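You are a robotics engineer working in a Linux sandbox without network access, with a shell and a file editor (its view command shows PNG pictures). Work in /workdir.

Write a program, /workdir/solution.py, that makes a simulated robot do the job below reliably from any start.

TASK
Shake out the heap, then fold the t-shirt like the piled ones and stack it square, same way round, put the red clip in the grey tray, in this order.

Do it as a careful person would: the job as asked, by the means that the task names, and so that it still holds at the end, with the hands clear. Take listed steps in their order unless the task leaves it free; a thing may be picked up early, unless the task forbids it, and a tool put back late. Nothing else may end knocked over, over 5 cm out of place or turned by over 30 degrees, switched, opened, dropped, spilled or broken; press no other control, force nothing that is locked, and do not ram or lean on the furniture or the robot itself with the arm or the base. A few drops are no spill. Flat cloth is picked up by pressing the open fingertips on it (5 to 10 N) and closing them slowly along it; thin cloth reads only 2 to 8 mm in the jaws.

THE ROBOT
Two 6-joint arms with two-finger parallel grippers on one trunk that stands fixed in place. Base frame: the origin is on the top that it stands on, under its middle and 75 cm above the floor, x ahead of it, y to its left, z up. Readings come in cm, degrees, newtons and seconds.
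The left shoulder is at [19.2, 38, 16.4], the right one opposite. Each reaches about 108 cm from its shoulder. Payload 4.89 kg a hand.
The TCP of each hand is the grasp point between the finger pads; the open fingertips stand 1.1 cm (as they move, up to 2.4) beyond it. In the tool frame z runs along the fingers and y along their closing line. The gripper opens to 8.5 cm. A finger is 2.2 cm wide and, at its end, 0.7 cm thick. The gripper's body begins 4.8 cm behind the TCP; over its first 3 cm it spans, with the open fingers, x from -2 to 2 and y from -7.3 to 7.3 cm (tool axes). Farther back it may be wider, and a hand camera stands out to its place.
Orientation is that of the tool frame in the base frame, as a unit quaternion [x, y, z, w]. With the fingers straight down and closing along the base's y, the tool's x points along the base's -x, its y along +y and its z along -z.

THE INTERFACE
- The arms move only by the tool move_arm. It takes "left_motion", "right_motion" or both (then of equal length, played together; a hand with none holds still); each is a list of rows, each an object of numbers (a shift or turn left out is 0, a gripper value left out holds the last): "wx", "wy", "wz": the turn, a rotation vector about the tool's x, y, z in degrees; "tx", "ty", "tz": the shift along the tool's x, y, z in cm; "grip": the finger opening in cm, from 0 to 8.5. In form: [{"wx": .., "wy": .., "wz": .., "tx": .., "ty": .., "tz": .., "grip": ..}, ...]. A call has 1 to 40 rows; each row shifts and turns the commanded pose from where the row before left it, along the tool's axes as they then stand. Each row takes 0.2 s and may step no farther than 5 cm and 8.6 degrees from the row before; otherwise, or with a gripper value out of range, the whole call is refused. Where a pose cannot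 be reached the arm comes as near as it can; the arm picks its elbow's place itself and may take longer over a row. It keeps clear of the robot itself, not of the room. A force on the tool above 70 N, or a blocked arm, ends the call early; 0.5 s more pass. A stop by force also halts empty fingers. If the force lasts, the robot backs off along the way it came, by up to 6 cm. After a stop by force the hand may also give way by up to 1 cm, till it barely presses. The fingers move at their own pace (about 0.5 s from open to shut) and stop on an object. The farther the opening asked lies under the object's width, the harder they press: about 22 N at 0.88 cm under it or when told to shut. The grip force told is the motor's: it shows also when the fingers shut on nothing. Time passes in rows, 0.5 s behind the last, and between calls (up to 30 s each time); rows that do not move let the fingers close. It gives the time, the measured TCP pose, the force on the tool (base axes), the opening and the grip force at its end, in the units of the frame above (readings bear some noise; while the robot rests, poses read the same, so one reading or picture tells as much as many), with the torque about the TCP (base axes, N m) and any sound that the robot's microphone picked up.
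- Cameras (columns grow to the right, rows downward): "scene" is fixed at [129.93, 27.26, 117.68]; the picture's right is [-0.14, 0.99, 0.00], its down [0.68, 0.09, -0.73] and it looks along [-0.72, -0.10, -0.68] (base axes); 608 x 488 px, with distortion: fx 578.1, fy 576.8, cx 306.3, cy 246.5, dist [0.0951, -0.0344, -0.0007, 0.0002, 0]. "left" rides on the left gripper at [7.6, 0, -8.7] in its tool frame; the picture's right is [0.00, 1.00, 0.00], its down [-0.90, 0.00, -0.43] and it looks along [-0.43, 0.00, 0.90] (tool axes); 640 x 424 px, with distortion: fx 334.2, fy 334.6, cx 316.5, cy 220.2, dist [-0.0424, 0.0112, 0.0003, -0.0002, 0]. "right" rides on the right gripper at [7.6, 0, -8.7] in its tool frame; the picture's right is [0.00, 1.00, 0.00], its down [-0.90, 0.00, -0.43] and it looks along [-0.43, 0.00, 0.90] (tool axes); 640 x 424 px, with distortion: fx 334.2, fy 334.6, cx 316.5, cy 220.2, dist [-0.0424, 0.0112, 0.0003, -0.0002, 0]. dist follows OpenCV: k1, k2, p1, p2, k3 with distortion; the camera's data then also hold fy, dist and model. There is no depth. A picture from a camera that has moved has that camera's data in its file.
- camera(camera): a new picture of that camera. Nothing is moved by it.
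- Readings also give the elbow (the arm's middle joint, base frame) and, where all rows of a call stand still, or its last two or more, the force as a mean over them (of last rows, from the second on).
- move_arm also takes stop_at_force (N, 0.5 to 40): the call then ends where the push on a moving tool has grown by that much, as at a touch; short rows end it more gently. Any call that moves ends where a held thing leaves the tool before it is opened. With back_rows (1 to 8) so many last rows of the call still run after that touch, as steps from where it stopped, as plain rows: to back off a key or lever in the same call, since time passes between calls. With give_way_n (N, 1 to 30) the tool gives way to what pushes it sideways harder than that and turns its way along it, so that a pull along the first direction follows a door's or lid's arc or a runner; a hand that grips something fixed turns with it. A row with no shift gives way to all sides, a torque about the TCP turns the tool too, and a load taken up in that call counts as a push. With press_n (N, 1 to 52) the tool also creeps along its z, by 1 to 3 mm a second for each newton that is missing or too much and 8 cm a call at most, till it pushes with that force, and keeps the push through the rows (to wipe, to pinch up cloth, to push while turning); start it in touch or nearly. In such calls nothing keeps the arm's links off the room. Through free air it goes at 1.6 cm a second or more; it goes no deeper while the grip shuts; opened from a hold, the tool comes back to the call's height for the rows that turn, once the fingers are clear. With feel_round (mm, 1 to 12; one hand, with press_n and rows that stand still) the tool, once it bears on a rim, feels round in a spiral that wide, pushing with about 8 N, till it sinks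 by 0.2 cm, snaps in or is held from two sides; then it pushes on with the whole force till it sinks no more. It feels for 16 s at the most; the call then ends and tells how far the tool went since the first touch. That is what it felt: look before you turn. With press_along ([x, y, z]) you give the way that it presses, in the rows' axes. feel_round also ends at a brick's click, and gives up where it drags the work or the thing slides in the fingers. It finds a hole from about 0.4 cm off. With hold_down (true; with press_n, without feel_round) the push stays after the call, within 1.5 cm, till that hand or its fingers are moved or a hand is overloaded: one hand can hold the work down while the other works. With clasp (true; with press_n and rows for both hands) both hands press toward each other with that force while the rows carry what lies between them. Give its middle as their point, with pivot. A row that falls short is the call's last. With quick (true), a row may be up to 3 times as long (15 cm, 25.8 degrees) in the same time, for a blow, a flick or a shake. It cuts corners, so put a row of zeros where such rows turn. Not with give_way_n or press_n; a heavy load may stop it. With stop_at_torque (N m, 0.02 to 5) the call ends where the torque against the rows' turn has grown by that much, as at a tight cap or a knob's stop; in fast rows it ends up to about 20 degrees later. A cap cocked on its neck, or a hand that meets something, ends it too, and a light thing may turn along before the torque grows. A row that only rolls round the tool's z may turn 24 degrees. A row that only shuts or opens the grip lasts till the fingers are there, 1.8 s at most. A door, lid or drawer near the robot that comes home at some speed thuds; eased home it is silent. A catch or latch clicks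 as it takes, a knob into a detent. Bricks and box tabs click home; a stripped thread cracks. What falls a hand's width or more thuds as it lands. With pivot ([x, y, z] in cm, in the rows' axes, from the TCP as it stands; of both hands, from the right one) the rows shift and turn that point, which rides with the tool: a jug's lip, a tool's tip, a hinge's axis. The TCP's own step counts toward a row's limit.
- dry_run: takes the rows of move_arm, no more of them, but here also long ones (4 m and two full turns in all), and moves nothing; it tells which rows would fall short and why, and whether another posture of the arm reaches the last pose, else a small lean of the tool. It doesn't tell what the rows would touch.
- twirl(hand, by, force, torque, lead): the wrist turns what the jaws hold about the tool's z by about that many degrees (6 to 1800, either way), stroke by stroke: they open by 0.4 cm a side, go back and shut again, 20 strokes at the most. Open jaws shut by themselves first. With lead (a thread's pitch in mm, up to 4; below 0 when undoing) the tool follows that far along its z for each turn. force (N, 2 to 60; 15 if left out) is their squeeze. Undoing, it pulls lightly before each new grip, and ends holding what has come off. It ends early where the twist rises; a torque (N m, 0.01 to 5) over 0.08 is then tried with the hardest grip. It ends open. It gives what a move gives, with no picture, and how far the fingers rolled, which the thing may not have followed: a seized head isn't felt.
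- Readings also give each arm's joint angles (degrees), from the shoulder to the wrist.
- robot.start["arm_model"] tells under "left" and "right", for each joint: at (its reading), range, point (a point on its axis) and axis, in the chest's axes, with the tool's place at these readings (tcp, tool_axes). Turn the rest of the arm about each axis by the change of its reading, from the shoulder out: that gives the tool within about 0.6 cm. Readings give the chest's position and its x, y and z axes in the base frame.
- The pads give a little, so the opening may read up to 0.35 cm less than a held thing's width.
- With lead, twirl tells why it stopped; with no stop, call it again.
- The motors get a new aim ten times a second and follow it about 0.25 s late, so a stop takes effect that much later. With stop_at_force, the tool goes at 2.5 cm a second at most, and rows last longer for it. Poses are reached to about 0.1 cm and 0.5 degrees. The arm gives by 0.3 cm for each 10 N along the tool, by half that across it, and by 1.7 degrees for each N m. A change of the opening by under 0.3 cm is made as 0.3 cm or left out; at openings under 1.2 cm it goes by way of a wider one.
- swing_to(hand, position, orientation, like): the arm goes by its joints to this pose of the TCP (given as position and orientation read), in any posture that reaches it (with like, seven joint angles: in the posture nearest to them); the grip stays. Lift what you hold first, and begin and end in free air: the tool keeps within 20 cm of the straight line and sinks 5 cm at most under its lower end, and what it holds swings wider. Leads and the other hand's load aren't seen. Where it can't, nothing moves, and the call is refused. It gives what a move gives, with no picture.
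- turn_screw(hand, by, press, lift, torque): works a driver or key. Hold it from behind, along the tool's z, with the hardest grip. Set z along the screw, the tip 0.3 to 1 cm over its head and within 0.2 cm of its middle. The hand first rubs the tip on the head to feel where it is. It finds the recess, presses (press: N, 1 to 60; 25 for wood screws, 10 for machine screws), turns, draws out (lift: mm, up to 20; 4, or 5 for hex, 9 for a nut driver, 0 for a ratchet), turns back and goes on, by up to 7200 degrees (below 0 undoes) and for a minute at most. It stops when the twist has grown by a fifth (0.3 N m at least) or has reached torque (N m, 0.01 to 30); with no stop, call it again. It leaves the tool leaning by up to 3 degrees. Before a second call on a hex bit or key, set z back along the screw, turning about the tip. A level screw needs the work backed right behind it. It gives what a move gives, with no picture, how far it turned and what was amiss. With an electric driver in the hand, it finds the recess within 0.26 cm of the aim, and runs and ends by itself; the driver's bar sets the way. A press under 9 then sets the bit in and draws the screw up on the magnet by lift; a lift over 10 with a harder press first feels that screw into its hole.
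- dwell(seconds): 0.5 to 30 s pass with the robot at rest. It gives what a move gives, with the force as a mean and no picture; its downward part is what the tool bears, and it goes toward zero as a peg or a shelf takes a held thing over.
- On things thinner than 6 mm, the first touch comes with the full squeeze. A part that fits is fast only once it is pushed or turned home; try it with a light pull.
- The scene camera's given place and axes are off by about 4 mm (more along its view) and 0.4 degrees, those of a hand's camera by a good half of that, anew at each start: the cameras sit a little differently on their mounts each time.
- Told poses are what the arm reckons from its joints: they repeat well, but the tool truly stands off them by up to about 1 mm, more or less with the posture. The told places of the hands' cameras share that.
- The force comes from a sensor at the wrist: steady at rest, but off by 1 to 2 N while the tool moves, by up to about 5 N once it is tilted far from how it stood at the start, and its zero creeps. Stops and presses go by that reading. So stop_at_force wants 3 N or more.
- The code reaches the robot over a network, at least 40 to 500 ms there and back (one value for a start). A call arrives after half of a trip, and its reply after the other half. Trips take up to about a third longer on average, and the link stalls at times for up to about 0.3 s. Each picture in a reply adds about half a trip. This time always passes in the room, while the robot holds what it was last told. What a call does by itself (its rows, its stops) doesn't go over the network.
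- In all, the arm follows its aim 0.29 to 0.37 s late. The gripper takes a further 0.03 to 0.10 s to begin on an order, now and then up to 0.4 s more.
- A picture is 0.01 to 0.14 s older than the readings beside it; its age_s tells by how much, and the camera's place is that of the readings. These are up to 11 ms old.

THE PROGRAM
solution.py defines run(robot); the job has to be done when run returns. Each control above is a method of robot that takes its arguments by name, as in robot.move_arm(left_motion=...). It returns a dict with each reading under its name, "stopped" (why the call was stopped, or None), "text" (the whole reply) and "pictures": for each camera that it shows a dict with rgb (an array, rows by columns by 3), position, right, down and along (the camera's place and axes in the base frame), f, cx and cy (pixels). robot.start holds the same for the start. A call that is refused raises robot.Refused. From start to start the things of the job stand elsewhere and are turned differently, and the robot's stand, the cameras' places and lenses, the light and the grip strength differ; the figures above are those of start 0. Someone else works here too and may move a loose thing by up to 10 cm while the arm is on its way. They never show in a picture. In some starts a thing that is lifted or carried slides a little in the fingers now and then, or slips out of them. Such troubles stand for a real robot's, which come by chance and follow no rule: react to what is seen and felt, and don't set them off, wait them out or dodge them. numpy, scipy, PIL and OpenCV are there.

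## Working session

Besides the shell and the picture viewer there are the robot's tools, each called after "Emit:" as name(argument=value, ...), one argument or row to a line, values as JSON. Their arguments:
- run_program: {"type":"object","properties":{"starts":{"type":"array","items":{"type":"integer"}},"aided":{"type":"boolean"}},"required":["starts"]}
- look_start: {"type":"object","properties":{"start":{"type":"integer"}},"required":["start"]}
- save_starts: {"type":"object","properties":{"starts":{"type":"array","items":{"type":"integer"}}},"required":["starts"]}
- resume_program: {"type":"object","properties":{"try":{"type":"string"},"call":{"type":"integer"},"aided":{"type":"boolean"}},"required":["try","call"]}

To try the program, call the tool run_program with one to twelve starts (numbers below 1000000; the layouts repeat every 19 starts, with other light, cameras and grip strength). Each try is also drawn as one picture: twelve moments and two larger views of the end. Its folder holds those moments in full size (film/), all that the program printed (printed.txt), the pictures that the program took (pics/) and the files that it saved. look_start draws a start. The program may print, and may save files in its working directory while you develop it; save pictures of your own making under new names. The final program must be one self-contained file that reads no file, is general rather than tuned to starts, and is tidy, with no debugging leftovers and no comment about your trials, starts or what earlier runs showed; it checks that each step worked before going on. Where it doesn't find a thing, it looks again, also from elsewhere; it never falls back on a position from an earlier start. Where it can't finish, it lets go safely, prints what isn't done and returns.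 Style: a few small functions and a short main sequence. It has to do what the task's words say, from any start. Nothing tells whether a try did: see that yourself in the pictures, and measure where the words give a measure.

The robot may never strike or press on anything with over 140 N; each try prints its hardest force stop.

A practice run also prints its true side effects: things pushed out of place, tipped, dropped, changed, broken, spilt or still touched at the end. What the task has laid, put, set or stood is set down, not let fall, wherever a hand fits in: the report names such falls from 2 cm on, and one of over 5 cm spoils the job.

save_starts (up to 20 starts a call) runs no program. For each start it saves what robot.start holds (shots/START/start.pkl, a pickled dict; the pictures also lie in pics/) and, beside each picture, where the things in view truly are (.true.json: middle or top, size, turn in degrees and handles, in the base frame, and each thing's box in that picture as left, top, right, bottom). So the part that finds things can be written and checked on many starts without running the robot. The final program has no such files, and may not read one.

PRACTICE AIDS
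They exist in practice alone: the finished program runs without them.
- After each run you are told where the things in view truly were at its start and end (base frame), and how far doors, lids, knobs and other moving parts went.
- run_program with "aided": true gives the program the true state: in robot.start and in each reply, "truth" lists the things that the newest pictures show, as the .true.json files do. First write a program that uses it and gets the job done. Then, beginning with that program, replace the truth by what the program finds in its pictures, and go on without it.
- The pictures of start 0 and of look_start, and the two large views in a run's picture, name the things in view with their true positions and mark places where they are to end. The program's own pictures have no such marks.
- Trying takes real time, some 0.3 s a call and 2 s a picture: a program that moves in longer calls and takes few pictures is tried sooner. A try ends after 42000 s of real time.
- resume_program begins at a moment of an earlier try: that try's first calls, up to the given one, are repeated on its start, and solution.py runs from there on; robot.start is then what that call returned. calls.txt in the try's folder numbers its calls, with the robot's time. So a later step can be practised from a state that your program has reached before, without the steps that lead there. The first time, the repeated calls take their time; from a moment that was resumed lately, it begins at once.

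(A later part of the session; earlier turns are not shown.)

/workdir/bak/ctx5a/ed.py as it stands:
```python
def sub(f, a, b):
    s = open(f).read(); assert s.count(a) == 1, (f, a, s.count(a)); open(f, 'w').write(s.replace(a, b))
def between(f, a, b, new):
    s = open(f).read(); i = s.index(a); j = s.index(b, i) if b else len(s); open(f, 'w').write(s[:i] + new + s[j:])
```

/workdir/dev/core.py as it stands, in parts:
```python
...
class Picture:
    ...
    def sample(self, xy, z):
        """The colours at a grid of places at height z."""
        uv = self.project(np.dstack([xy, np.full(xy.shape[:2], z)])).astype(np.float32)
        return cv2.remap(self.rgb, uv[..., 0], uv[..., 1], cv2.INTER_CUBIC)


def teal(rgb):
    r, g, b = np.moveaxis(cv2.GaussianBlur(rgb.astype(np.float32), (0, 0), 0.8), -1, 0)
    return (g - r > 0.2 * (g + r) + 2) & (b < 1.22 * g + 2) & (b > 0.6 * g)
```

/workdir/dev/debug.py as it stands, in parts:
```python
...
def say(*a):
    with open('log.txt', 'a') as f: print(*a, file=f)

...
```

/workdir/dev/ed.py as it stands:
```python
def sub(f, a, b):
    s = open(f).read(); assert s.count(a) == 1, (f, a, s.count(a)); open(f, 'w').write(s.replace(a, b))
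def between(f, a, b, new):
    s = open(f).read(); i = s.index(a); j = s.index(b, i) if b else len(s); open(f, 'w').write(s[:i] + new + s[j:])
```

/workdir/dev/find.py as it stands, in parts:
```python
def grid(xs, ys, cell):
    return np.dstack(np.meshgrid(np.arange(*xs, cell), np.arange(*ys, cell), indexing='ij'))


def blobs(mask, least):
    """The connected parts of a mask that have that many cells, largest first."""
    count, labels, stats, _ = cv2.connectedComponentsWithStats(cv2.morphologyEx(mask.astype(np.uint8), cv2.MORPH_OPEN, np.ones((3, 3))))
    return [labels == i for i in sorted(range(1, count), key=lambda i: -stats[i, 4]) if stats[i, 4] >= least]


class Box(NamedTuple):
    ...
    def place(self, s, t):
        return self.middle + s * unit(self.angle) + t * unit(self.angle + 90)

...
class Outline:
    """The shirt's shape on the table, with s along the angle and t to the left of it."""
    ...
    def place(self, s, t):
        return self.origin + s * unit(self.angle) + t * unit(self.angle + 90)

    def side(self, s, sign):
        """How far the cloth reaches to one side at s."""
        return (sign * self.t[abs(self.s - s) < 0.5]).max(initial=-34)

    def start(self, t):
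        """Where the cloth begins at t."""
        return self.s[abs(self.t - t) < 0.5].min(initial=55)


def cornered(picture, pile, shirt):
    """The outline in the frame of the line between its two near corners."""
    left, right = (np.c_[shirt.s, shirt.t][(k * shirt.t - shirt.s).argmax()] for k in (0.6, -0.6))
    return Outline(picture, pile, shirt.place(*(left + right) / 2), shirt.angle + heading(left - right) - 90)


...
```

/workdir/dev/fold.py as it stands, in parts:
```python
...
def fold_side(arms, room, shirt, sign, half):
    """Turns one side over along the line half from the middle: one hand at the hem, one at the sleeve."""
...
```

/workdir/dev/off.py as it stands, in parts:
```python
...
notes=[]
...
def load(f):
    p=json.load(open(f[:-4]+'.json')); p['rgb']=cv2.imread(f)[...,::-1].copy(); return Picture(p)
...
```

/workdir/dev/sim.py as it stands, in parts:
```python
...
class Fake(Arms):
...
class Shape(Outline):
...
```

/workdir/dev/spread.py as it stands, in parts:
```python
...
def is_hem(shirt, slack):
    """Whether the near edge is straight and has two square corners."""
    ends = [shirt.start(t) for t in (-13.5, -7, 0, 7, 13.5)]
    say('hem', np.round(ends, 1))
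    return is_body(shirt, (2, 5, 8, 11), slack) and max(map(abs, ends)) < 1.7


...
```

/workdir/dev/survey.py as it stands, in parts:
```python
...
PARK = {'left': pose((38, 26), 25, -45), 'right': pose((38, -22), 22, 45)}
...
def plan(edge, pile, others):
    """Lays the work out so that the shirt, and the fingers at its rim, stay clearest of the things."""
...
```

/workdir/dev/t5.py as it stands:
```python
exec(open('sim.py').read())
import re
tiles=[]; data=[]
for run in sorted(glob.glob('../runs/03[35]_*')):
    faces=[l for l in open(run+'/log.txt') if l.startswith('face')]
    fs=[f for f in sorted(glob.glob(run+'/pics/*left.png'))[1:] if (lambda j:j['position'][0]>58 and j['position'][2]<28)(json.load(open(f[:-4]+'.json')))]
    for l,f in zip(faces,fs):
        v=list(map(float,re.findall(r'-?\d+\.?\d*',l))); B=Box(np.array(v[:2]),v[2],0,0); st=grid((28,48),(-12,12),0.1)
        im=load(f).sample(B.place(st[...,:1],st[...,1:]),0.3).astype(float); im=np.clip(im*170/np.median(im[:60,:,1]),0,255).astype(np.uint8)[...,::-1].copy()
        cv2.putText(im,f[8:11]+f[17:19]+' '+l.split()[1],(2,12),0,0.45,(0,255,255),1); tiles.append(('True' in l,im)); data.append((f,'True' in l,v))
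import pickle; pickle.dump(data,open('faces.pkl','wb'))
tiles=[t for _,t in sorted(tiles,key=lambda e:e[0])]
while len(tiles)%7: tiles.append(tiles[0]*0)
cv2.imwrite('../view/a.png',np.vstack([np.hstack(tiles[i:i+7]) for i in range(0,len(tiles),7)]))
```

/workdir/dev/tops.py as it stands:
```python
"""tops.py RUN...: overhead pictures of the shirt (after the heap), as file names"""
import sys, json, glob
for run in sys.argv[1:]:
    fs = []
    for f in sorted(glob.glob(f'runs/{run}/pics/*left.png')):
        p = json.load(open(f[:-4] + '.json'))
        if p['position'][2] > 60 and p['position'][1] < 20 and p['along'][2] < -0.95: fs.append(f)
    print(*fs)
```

View /workdir/view/a.png

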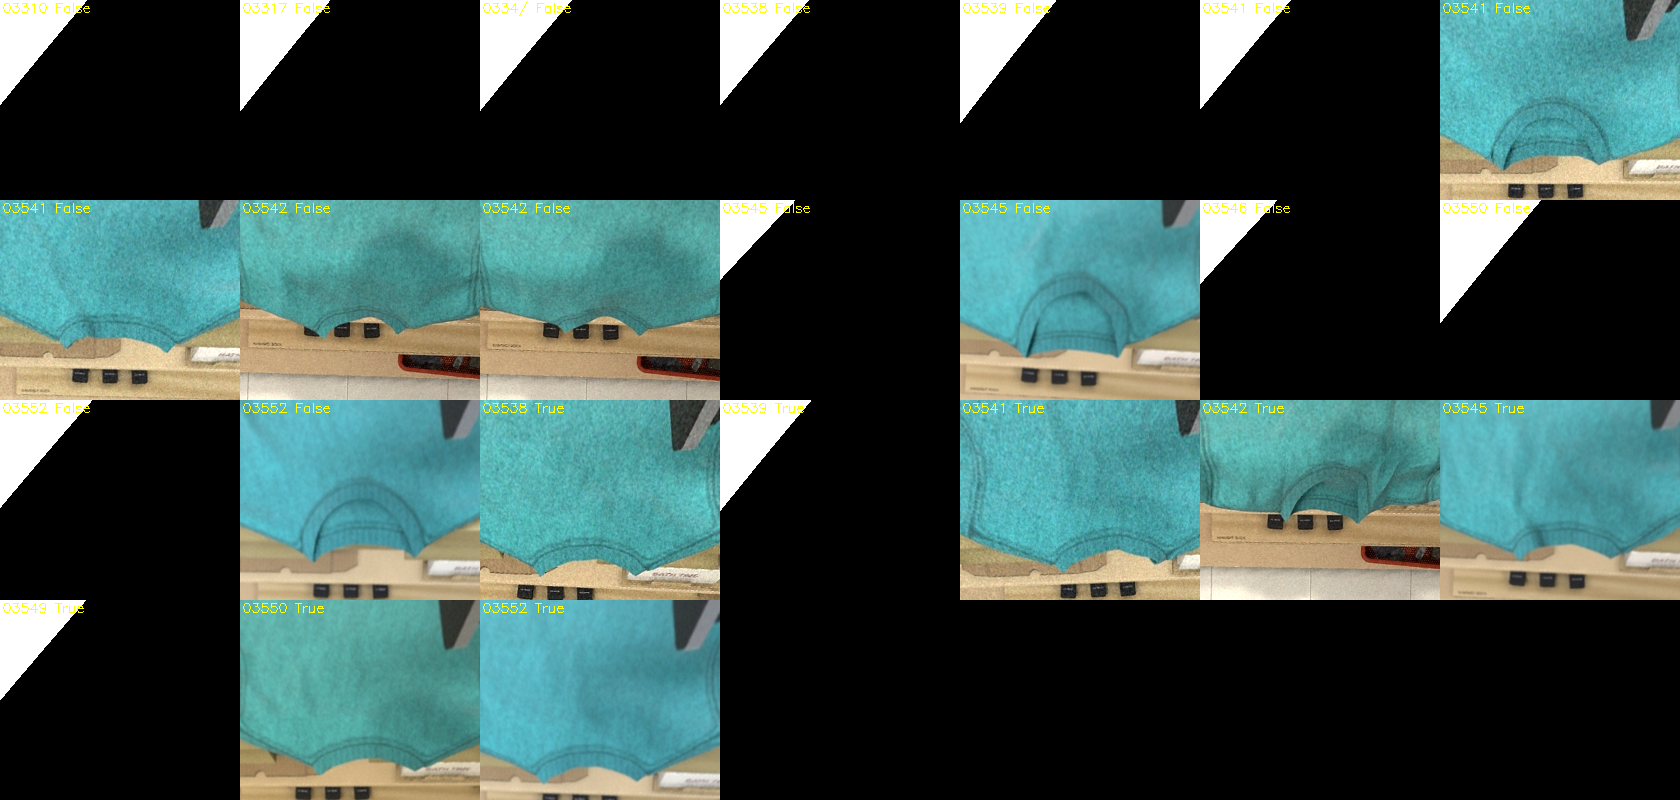

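```bash
cd /workdir/dev; sed -i "s/j\['position'\]\[2\]<28)/j['position'][2]<28 and j['along'][2]<-0.6)/" t5.py; python3 t5.py; python3 t6.py
```

```text
033_start10 False 7 4.5 5.5 32.1 1.8
033_start17 False 8 4.5 5.5 30.1 1.5
033_start4/ False 7 4.5 5.5 39.4 0.2
035_start38 False 9 4.5 5.5 37.4 -1.2
035_start39 False 15 4.5 5.5 39.0 -0.3
035_start41 False 11 5 5 32.6 1.7
035_start41 False 8 4.5 5.5 38.0 -1.1
035_start41 False 10 4.5 5 35.9 0.6
035_start42 False 12 4.5 5.5 38.7 0.2
035_start42 False 7 4.5 5 35.7 -0.8
035_start45 False 8 6.5 6 36.7 1.8
035_start45 False 7 4.5 5 36.4 1.9
035_start46 False 14 4.5 5 39.3 -1.6
035_start50 False 6 4.5 5 31.4 0.3
035_start52 False 7 4.5 5 37.3 1.8
035_start52 False 6 4.5 5.5 32.5 1.4
035_start38 True 41 4.5 5.5 37.1 -0.4
035_start39 True 15 5 5 35.3 -0.1
035_start41 True 43 5.5 5.5 38.1 0.9
035_start42 True 12 5 5 34.5 1.0
035_start45 True 40 4.5 5 36.1 -0.2
035_start49 True 23 5 5 36.4 0.3
035_start50 True 42 5.5 5.5 37.9 0.1
035_start52 True 40 5.5 5.5 37.3 -0.5
```

View /workdir/view/a.png

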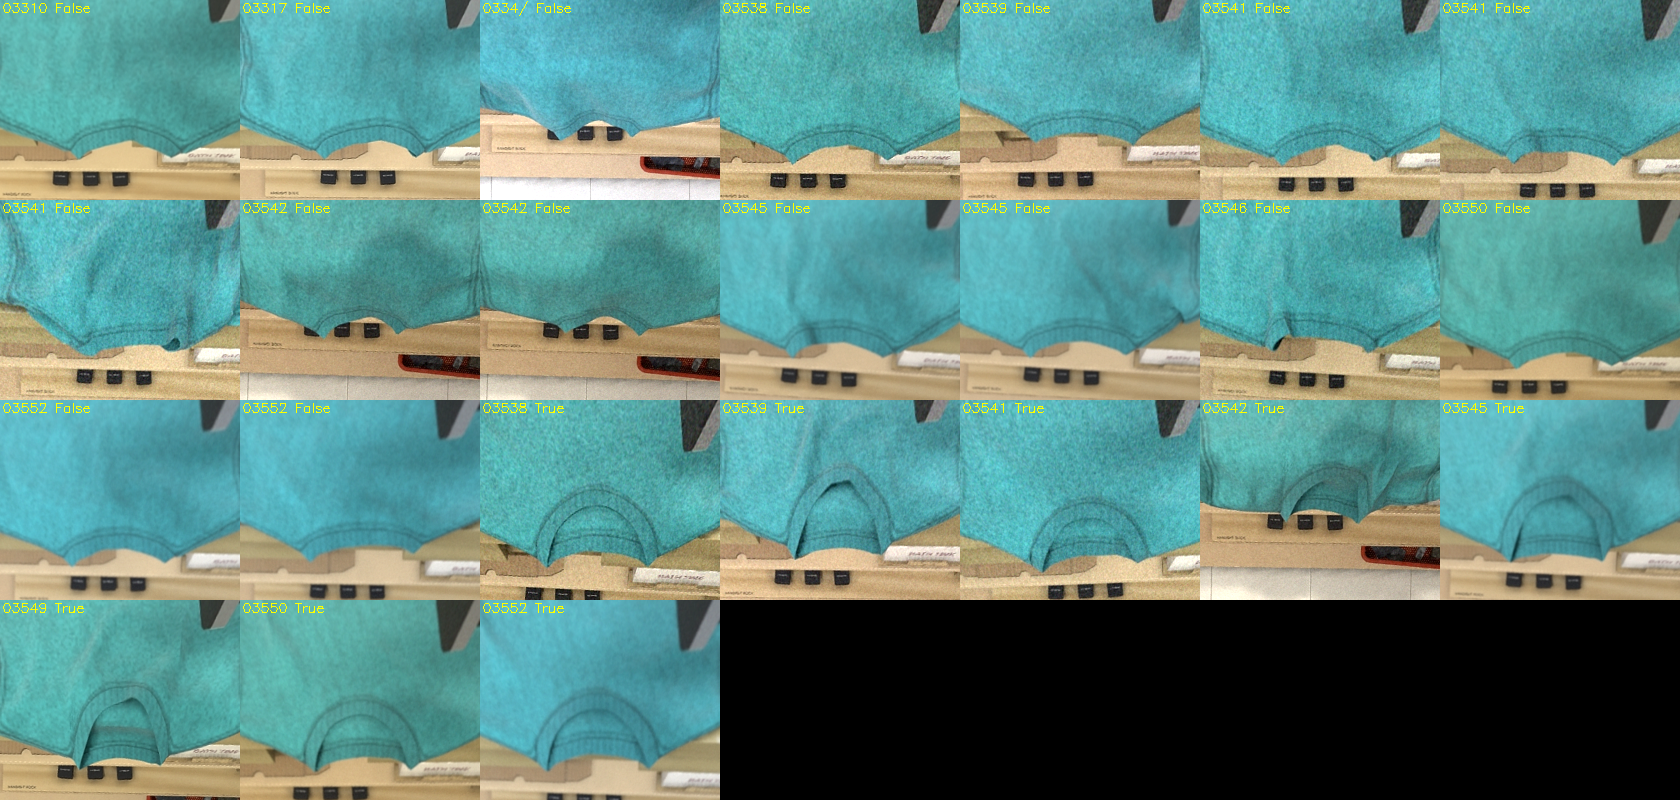

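```bash
cd /workdir/dev; cat > t6.py <<'E'
exec(open('sim.py').read())
import pickle
def darkest_line(dark):
    total = np.zeros(len(dark))
    for column in dark.T:
        total = ndimage.maximum_filter1d(total, 3) + column
    return total.max() / dark.shape[1]
def score(picture, shirt):
    st = grid((22, 48), (-3.5, 3.5), 0.1)
    rgb = picture.sample(shirt.place(st[..., :1], st[..., 1:]), 0.3)
    neck = int(np.median(blobs(teal(rgb),1)[0].sum(0)))
    shade = cv2.GaussianBlur(np.log(rgb[..., 1] + 4.0), (0, 0), sigmaX=3, sigmaY=1.2)
    dark = cv2.GaussianBlur(shade, (0, 0), sigmaX=0.1, sigmaY=5) - shade
    return [darkest_line(dark[max(0,neck - b):neck - a]) for a, b in ((5,26),(29, 85), (90, 146))], neck
for f,front,v in sorted(pickle.load(open('faces.pkl','rb')),key=lambda e:e[1]):
    b,n=score(load(f),Box(np.array(v[:2]),v[2],0,0)); print(f[8:19],front,np.round(np.array(b)*1000),round(b[1]/b[2],2),round(b[1]/b[0],2),22+n/10)
E
python3 t6.py
```

```text
033_start10 False [65. 14. 16.] 0.91 0.22 42.4
033_start17 False [70. 14. 15.] 0.95 0.2 42.3
033_start4/ False [31. 18. 19.] 0.96 0.58 40.6
035_start38 False [73. 18. 18.] 1.01 0.25 42.6
035_start39 False [70. 16. 18.] 0.88 0.23 41.3
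035_start41 False [66. 25. 21.] 1.2 0.37 42.8
035_start41 False [68. 20. 18.] 1.12 0.3 43.1
035_start41 False [64. 21. 18.] 1.15 0.32 42.6
035_start42 False [50. 23. 18.] 1.34 0.47 40.0
035_start42 False [50. 24. 17.] 1.42 0.47 40.1
035_start45 False [55. 15. 11.] 1.43 0.28 42.3
035_start45 False [54. 14. 11.] 1.24 0.26 42.2
035_start46 False [70. 21. 20.] 1.03 0.29 41.7
035_start50 False [58. 13. 13.] 1.05 0.23 43.4
035_start52 False [52. 15. 13.] 1.17 0.29 43.0
035_start52 False [53. 17. 14.] 1.25 0.33 42.5
035_start38 True [76. 75. 23.] 3.22 0.98 43.2
035_start39 True [ 58. 137.  18.] 7.41 2.38 42.8
035_start41 True [59. 61. 21.] 2.87 1.03 43.5
035_start42 True [55. 53. 14.] 3.96 0.98 39.1
035_start45 True [52. 61. 12.] 5.23 1.18 43.4
035_start49 True [64. 75. 15.] 4.87 1.18 43.9
035_start50 True [54. 54. 11.] 4.95 0.99 43.7
035_start52 True [45. 56. 12.] 4.75 1.24 43.5
```

```bash
cd /workdir/dev; cat > t7.py <<'E'
exec(open('sim.py').read())
def show(name,a):
    print(name,[(float(g[0]),)+tuple(g[1].split()[1:]) for g in a.gaps if g[0]<4]); a.gaps=[]
import re
for run,n in (('035_start41',0),('035_start45',-1),('035_start52',-1),('033_start17',-1),('035_start39',-1),('035_start42',-1)):
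    L=open(f'../runs/{run}/log.txt').read().split('\n')
    v=[list(map(float,re.findall(r'-?\d+\.?\d*',l))) for l in L if l.startswith('face False')]; v=v[1] if n==0 else v[-1]
    room=plan(50,Box(np.array([28,-25.]),0,21.9,17.8,4.6),[]); a=Fake(**PARK)
    fold_side(a,room,Shape(v[:2],v[2],31,20),-1,8.8); print(v); show(run,a)
E
python3 t7.py
```

```text
[10.0, 12.5, 0.0]
035_start41 [(3.9, '13/13', 'r.cam-pole', 'L[49,28,15,0,-16,0]', 'R[12,-3,8,0,-16,0]'), (3.9, '1/10', 'r.cam-pole', 'L[49,24,14,0,-16,0]', 'R[12,-3,8,0,-16,0]'), (3.9, '1/1', 'r.cam-pole', 'L[41,-7,5,0,-16,0]', 'R[12,-3,5,0,-16,0]'), (3.9, '1/3', 'r.cam-pole', 'L[41,-7,2,0,-16,0]', 'R[12,-3,2,0,-16,0]'), (3.4, '5/6', 'r.cam-pole', 'L[41,-5,0,0,-16,0]', 'R[12,-1,0,0,-16,0]'), (3.3, '1/8', 'r.cam-pole', 'L[41,-4,3,0,-16,-4]', 'R[12,-1,2,0,-16,-4]'), (1.6, '4/5', 'l.shoulder-r.cam', 'L[41,14,6,0,-16,-30]', 'R[12,12,6,0,-16,-30]'), (2.4, '4/8', 'l.upper-r.w2', 'L[49,12,10,0,-16,0]', 'R[12,12,10,0,-16,-30]')]
[11.39, 13.17, 3.24]
035_start45 [(1.1, '4/5', 'l.shoulder-r.cam', 'L[42,17,6,3,-14,-31]', 'R[14,12,6,3,-14,-31]'), (1.9, '4/8', 'l.upper-r.w2', 'L[50,15,10,3,-16,-1]', 'R[14,12,10,3,-14,-31]')]
[9.99, 13.78, 1.0]
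035_start52 [(3.8, '13/13', 'r.cam-pole', 'L[49,30,15,1,-16,0]', 'R[12,-2,8,1,-16,0]'), (3.8, '1/10', 'r.cam-pole', 'L[49,26,14,1,-16,0]', 'R[12,-2,8,1,-16,0]'), (3.8, '1/1', 'r.cam-pole', 'L[41,-5,5,1,-16,0]', 'R[12,-2,5,1,-16,0]'), (3.8, '1/3', 'r.cam-pole', 'L[41,-5,2,1,-16,0]', 'R[12,-2,2,1,-16,0]'), (3.5, '5/6', 'r.cam-pole', 'L[41,-3,0,1,-16,0]', 'R[12,0,0,1,-16,0]'), (3.5, '8/8', 'l.upper-r.w3', 'L[41,13,2,1,-15,-30]', 'R[12,10,2,1,-15,-30]'), (0.3, '4/5', 'l.shoulder-r.cam', 'L[41,16,6,1,-15,-30]', 'R[12,13,6,1,-15,-30]'), (1.4, '7/8', 'l.upper-r.cam', 'L[49,26,14,1,-16,0]', 'R[12,13,10,1,-15,-30]')]
[11.1, 12.47, 0.35]
033_start17 [(1.9, '4/5', 'l.shoulder-r.cam', 'L[42,15,6,0,-16,-30]', 'R[13,11,6,0,-16,-30]'), (2.6, '4/8', 'l.upper-r.w2', 'L[50,13,10,0,-16,0]', 'R[13,11,10,0,-16,-30]')]
[11.0, 9.15, -0.68]
035_start39 []
[10.8, 10.48, 1.94]
035_start42 [(3.8, '4/5', 'l.shoulder-r.cam', 'L[42,13,6,2,-15,-31]', 'R[13,10,6,2,-15,-31]'), (3.2, '4/8', 'l.upper-r.w2', 'L[50,12,10,2,-16,-1]', 'R[13,10,10,2,-15,-31]')]
```

```bash
cd /workdir/dev; cat > t3.py <<'E'
exec(open('sim.py').read())
import subprocess, re
for run in sys.argv[1:]:
    log=open(f'../runs/{run}/log.txt').read(); r=[l for l in log.split('\n') if l.startswith('room')][0]
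    v=list(map(float,re.findall(r'-?\d+\.?\d*',r))); pile=Box(np.array(v[1:3]),*v[3:7]); out=[]
    for f in subprocess.run(['python3','dev/tops.py',run],cwd='/workdir',capture_output=True,text=True).stdout.split()[:10]:
        p=load('/workdir/'+f); notes.clear()
        try:
            sh=Outline(p,pile,(10,p.eye[1]),0); hem=cornered(p,pile,sh)
            if sh.s.min()<3 and sh.area>1100 or np.ptp(sh.t)<27: continue
            out.append(f"{f[-12:-9]}:{sh.area/10:.0f}{'H' if is_hem(hem,0.18) else ''}")
        except Trouble as e: pass
    print(run[:3]+run[9:],*out)
E
cat > /tmp/e.py <<'E'
exec(open('ed.py').read())
between('spread.py', "def is_body", "def take_hem", '''def is_hem(shirt, slack):
    """Whether the near edge is straight and has two square corners; slack allows for wrinkles."""
    half = (shirt.side(2, 1) + shirt.side(2, -1)) / 2
    ends = [shirt.start(t) for t in np.linspace(2 - half, half - 2, 5)]
    sides = [(shirt.side(s, sign) - half) / (1.2 + slack * s) for s in (2, 5, 8, 11) for sign in (1, -1)]
    say('hem', shirt.origin.round(1), round(shirt.angle, 1), round(half, 1), np.round(ends, 1), round(np.abs(sides).max(), 2), 'reach', round(shirt.t.min(), 1), round(shirt.t.max(), 1), round(shirt.s.max(), 1), round(shirt.area))
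    return 14.5 - 6 * slack < half < 17 and np.abs(ends).max() < 1.7 and np.abs(sides).max() < 1


''')
E
python3 /tmp/e.py; python3 t3.py $(ls ../runs | grep '^03[35]')
```

```text
0330 053:52 069:115 083:100 097:104
03310 053:80 068:89H
03314 054:67 069:84
03317 053:79 068:103H
0334 053:72 068:92H
0335 053:70 069:94H 083:80 097:69
03538 053:70 068:89H 195:58 208:68 220:76 232:67
03539 053:62 068:90H 097:56 110:72 124:103 137:76 197:57 209:79 222:62
03540 053:46 068:75 082:67 096:58 147:51 160:89 172:97 185:92
03541 054:62 069:95H 232:51 244:66 256:109
03542 055:41 070:40 089:76H 145:51 158:84H
03545 084:50 098:106 112:62 126:90H 180:58H
03546 053:45 068:38 082:97H 126:86H 139:43 152:56 164:91 177:73
03549 052:51 067:91 081:89 095:64 137:72 150:102H 191:82H 203:111
03550 053:53 068:78 082:53 096:75H 215:45 227:64
03551 052:51 067:72 081:90 095:90 175:42 188:54 200:67 213:88
03552 055:56 070:78H 084:74H 218:46 230:41
03554 053:53 068:56 082:83 096:53 163:51 175:95 188:63 200:78
```

```bash
cd /workdir/dev && ls -la && wc -l *.py && cat build.sh && cat core.py
```

```text
total 204
drwxr-xr-x  2 agent agent  4096 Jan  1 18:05 .
drwxr-xr-x 10 agent agent  4096 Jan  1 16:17 ..
-rwxr-xr-x  1 agent agent   333 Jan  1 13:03 build.sh
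-rw-r--r--  1 agent agent  2802 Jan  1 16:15 clip.py
-rw-r--r--  1 agent agent  3960 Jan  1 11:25 coll.py
-rw-r--r--  1 agent agent  9359 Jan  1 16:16 core.py
-rw-r--r--  1 agent agent  1117 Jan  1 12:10 crop.py
-rw-r--r--  1 agent agent  1692 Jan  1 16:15 debug.py
-rw-r--r--  1 agent agent   265 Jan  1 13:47 ed.py
-rw-r--r--  1 agent agent  1669 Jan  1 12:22 exp.py
-rw-r--r--  1 agent agent  1791 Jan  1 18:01 faces.pkl
-rw-r--r--  1 agent agent  9268 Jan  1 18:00 find.py
-rw-r--r--  1 agent agent  5573 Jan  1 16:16 fold.py
-rw-r--r--  1 agent agent  3396 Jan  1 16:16 grip.py
-rw-r--r--  1 agent agent  1529 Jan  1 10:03 kin.py
-rw-r--r--  1 agent agent  1533 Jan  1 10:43 layouts.py
-rw-r--r--  1 agent agent 13540 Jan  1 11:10 lib.py
-rw-r--r--  1 agent agent 13540 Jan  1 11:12 lib_old.py
-rw-r--r--  1 agent agent  1987 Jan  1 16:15 main.py
-rwxr-xr-x  1 agent agent   163 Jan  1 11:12 mk.sh
-rw-r--r--  1 agent agent  2002 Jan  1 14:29 mock.py
-rw-r--r--  1 agent agent   894 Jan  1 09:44 mont.py
-rw-r--r--  1 agent agent   380 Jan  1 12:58 off.py
-rw-r--r--  1 agent agent  1311 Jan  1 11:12 orth.py
-rwxr-xr-x  1 agent agent   300 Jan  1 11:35 see.sh
-rw-r--r--  1 agent agent   795 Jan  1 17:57 seq.py
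-rw-r--r--  1 agent agent  1283 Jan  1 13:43 sim.py
-rw-r--r--  1 agent agent 10191 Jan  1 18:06 spread.py
-rw-r--r--  1 agent agent  3294 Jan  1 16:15 survey.py
-rw-r--r--  1 agent agent  1794 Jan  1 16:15 t1.py
-rw-r--r--  1 agent agent   761 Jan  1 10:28 t2.py
-rw-r--r--  1 agent agent   760 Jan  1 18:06 t3.py
-rw-r--r--  1 agent agent   515 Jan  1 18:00 t4.py
-rw-r--r--  1 agent agent  1063 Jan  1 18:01 t5.py
-rw-r--r--  1 agent agent   909 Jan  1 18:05 t6.py
-rw-r--r--  1 agent agent   611 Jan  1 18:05 t7.py
-rw-r--r--  1 agent agent   367 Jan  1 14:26 tops.py
-rw-r--r--  1 agent agent   688 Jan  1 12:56 truth030.py
   62 clip.py
   47 coll.py
  226 core.py
   13 crop.py
   31 debug.py
    4 ed.py
   28 exp.py
  186 find.py
   90 fold.py
   68 grip.py
   27 kin.py
   25 layouts.py
  261 lib.py
  261 lib_old.py
   46 main.py
   27 mock.py
   15 mont.py
    8 off.py
   17 orth.py
   14 seq.py
   24 sim.py
  212 spread.py
   74 survey.py
   27 t1.py
   16 t2.py
   13 t3.py
    9 t4.py
   14 t5.py
   16 t6.py
    9 t7.py
    8 tops.py
    3 truth030.py
 1881 total
#!/bin/bash
# build.sh [body file or -]: whole program with logging; an optional body overrides run()
cd /workdir/dev; cat core.py find.py survey.py grip.py spread.py fold.py clip.py main.py debug.py "$@" > /workdir/solution.py; python3 -m pyflakes /workdir/solution.py 2>/dev/null | head; python3 -m py_compile /workdir/solution.py
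from contextlib import suppress
from typing import NamedTuple

import cv2
import numpy as np
from scipy import ndimage
from scipy.spatial.transform import Rotation as Rot
from scipy.stats import theilslopes

HANDS = ('left', 'right')
SIDE = {'left': 1, 'right': -1}
OTHER = {'left': 'right', 'right': 'left'}
BASE = {'left': np.array([6.0, 42.0]), 'right': np.array([6.0, -42.0])}
DOWN = Rot.from_quat([0, 1, 0, 0])
TIP = 2.47                      # shut fingertips beyond the TCP
EYE = np.array([7.6, 0, -8.7])  # hand camera in the tool frame
EYE_TILT = 25.5
HEM_X = 11.0                    # where the hem of the spread shirt lies
NEAREST = 13.2                  # x of the nearest pinch in front of the camera pole
LENGTH = 43.2                   # of the shirt, from hem to collar
ATTEMPTS = 2


class Trouble(Exception):
    """A step did not work."""


def unit(deg):
    return np.array([np.cos(np.radians(deg)), np.sin(np.radians(deg))])


def heading(v):
    return float(np.degrees(np.arctan2(v[1], v[0])))


def norm(v):
    return float(np.linalg.norm(v))


# ---------------------------------------------------------------- arms

def pose(xy, z, yaw, lean=(0, 0), grip=np.nan):
    """Fingertip place, yaw, the way the fingers point off the vertical (degrees), opening."""
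    return np.array([xy[0], xy[1], z, yaw, lean[0], lean[1], grip], float)


def rotation(q):
    return Rot.from_rotvec([q[5], -q[4], 0], degrees=True) * Rot.from_euler('z', q[3], degrees=True) * DOWN


def tool(q):
    R = rotation(q)
    return q[:3] - R.apply([0, 0, TIP]), R


def touching(xy, z, yaw, lean, grip):
    """The pose in which the lowest corner of the fingertips is at height z."""
    q = pose(xy, 0, yaw, lean, grip)
    short = TIP - np.interp(grip, [2, 3, 4, 5, 7, 8.5], [2.47, 2.42, 2.3, 2.14, 1.68, 1.13])
    corners = [(i * 1.1, j * (grip / 2 + 0.7), -short) for i in (-1, 1) for j in (-1, 1)]
    q[2] = z - rotation(q).apply(corners)[:, 2].min()
    return q


def overhead(xy, z, yaw=0, tilt=0):
    """The pose in which the hand camera looks down from (xy, z), tilted toward the yaw."""
    q = pose(xy, z, yaw, (tilt - EYE_TILT) * unit(yaw), 8.5)
    q[:3] += rotation(q).apply([0, 0, TIP] - EYE)
    return q


def pair(middle, z, angle, half, ahead=0, aside=0, inward=4):
    """Both hands side by side, facing the angle, their jaws closing along it."""
    u, v = unit(angle), unit(angle + 90)
    return {h: pose(middle + SIDE[h] * half * v, z, angle - 90 * SIDE[h], ahead * u + (aside - SIDE[h] * inward) * v) for h in HANDS}


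def elbow_room(hand, q):
    """Below zero where the elbow would come near the wall behind, or the wrist near the shoulder."""
    p, R = tool(q)
    mirror = np.array([1, -SIDE[hand], 1])
    z = R.apply([0, 0, 1]) * mirror
    d = p * mirror - 24.2 * z - (6, -42, 16.4)
    r = np.hypot(d[0], d[1])
    if r < 14:
        return -1
    u = np.r_[unit(heading(d) - np.degrees(np.arcsin(13.3 / r))), 0]
    n = np.array([-u[1], u[0], 0])
    a = np.cross(z, n)
    w = d - 10 * a / norm(a)
    span = np.hypot(w @ u, w[2])
    if span < 17:
        return -1
    rise = np.arctan2(w[2], w @ u) + np.arccos(min(1, (42.5 ** 2 + span ** 2 - 39.2 ** 2) / (85 * span)))
    return 27.5 + 42.5 * np.cos(rise) * u[0] + min(-4 * n[0], 18 * n[0]) - 6.2 * abs(u[0])


def leaned(hand, q, deg):
    """The pose with the fingers pointing that much more toward the arm's base."""
    return q + np.r_[0, 0, 0, 0, deg * unit(heading(BASE[hand] - q[:2])), 0]


def lean_needed(hand, q):
    return next((deg for deg in range(0, 50, 2) if elbow_room(hand, leaned(hand, q, deg)) >= 0), 50)


def keep_clear(hand, path):
    """Leans the tool, smoothly, wherever the elbow needs room."""
    i = np.arange(len(path))
    need = (np.array([lean_needed(hand, q) for q in path]) - 5 * abs(i[:, None] - i)).max(1)
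    return [leaned(hand, q, deg) for q, deg in zip(path, need)]


def subdivide(paths, step, turn):
    """Splits the legs of the hands' paths, all at the same moments, into short rows."""
    out = {h: path[:1] for h, path in paths.items()}
    for k in range(1, len(next(iter(paths.values())))):
        legs = [(tool(path[k - 1]), tool(path[k]), path[k] - path[k - 1]) for path in paths.values()]
        n = max(max(norm(b[0] - a[0]) / step, (abs(d[3]) + norm(d[4:6])) / turn) for a, b, d in legs)
        n = max(1, int(np.ceil(n)))
        for h, path in paths.items():
            out[h] += [np.r_[path[k - 1][:6] + (path[k] - path[k - 1])[:6] * (i + 1) / n, path[k][6]] for i in range(n)]
    return out


def row(a, b, grip):
    shift = a[1].inv().apply(b[0] - a[0])
    turn = (a[1].inv() * b[1]).as_rotvec(degrees=True)
    out = dict(zip(('tx', 'ty', 'tz', 'wx', 'wy', 'wz'), map(float, np.r_[shift, turn])))
    return out if np.isnan(grip) else dict(out, grip=float(grip))


class Arms:
    def __init__(self, robot):
        self.robot, self.last = robot, robot.start
        self.aim = {h: self.measured(h) for h in HANDS}

    def measured(self, hand):
        R = Rot.from_quat(self.last[hand + '_orientation'])
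        z = R.apply([0, 0, 1])
        lean = np.degrees(np.arccos(np.clip(-z[2], -1, 1))) * unit(heading(z))
        x = (Rot.from_rotvec([-lean[1], lean[0], 0], degrees=True) * R).apply([-1, 0, 0])
        joints = self.last[hand + '_joint angles']
        near = SIDE[hand] * (joints[6] - joints[0])
        p = self.last[hand + '_position'] + TIP * z
        return pose(p, p[2], near + (heading(x) - near + 180) % 360 - 180, lean)

    def at(self, hand, by=(0, 0, 0), grip=np.nan):
        return np.r_[self.aim[hand][:3] + by, self.aim[hand][3:6], grip]

    def width(self, hand):
        return self.last[hand + '_width']

    def holds(self, hand):
        return 0.08 < self.width(hand) < 2.0

    def force(self, hand):
        return np.array(self.last[hand + '_wrist_force'], float)

    def go(self, step=4.6, turn=8.0, options=None, **ways):
        """Moves through the waypoints; both hands reach their k-th waypoints together."""
        ways = {h: [self.aim[h]] + (list(w) if np.ndim(w) == 2 else [w]) for h, w in ways.items()}
        count = max(map(len, ways.values()))
        paths = subdivide({h: w + w[-1:] * (count - len(w)) for h, w in ways.items()}, step, turn)
        paths = {h: path[:1] + keep_clear(h, path[1:]) for h, path in paths.items()}
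        self.play(subdivide(paths, step + 0.3, turn + 0.4), **(options or {}))

    def together(self, *pairs, **how):
        self.go(**{h: [p[h] for p in pairs] for h in HANDS}, **how)

    def play(self, paths, **options):
        rows = {h: [row(tool(a), tool(b), b[6]) for a, b in zip(path, path[1:])] for h, path in paths.items()}
        count = len(next(iter(rows.values())))
        for first in range(0, count, 40):
            self.last = self.robot.move_arm(**{h + '_motion': r[first:first + 40] for h, r in rows.items()}, **options)
            self.aim.update({h: path[min(first + 40, count)] for h, path in paths.items()})
            off = {h: norm(self.measured(h)[:3] - self.aim[h][:3]) for h in paths}
            short = 'out of reach' in self.last['text'] or max(off.values()) > 1.5
            self.aim.update({h: self.measured(h) for h in paths if self.last['stopped'] or short or off[h] > 0.3 + 0.03 * norm(self.force(h))})
            if self.last['stopped'] and 'stop_at_force' in options:
                return
            if self.last['stopped'] or short:
                raise Trouble(self.last['stopped'] or 'an arm fell short')

    def look(self, camera):
        return Picture(self.robot.camera(camera=camera)['pictures'][camera])


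# ---------------------------------------------------------------- pictures

class Picture:
    def __init__(self, p):
        self.rgb, self.eye = p['rgb'], np.array(p['position'], float)
        self.axes = np.array([p['right'], p['down'], p['along']], float)
        self.K = np.array([[p['f'], 0, p['cx']], [0, p.get('fy', p['f']), p['cy']], [0, 0, 1]])
        self.dist = np.array(p.get('dist', np.zeros(5)), float)

    def project(self, points):
        c = (np.asarray(points, float) - self.eye) @ self.axes.T
        x, y = np.moveaxis(c[..., :2] / np.maximum(c[..., 2:], 1e-3), -1, 0)
        r2 = np.minimum(x * x + y * y, 2.0)
        k1, k2, p1, p2, k3 = self.dist
        g = 1 + r2 * (k1 + r2 * (k2 + r2 * k3))
        u = x * g + 2 * p1 * x * y + p2 * (r2 + 2 * x * x)
        v = y * g + p1 * (r2 + 2 * y * y) + 2 * p2 * x * y
        return np.stack([u, v], -1) * self.K.diagonal()[:2] + self.K[:2, 2]

    def rays(self, pixels):
        n = cv2.undistortPoints(np.asarray(pixels, float).reshape(-1, 1, 2), self.K, self.dist).reshape(-1, 2)
        d = np.c_[n, np.ones(len(n))] @ self.axes
        return d / np.linalg.norm(d, axis=1, keepdims=True)

    def on_plane(self, pixels, z):
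        d = self.rays(pixels)
        return (self.eye + d * (z - self.eye[2]) / d[:, 2:])[:, :2]

    def sample(self, xy, z):
        """The colours at a grid of places at height z."""
        uv = self.project(np.dstack([xy, np.full(xy.shape[:2], z)])).astype(np.float32)
        return cv2.remap(self.rgb, uv[..., 0], uv[..., 1], cv2.INTER_CUBIC)


def teal(rgb):
    r, g, b = np.moveaxis(cv2.GaussianBlur(rgb.astype(np.float32), (0, 0), 0.8), -1, 0)
    return (g - r > 0.2 * (g + r) + 2) & (b < 1.22 * g + 2) & (b > 0.6 * g)
```

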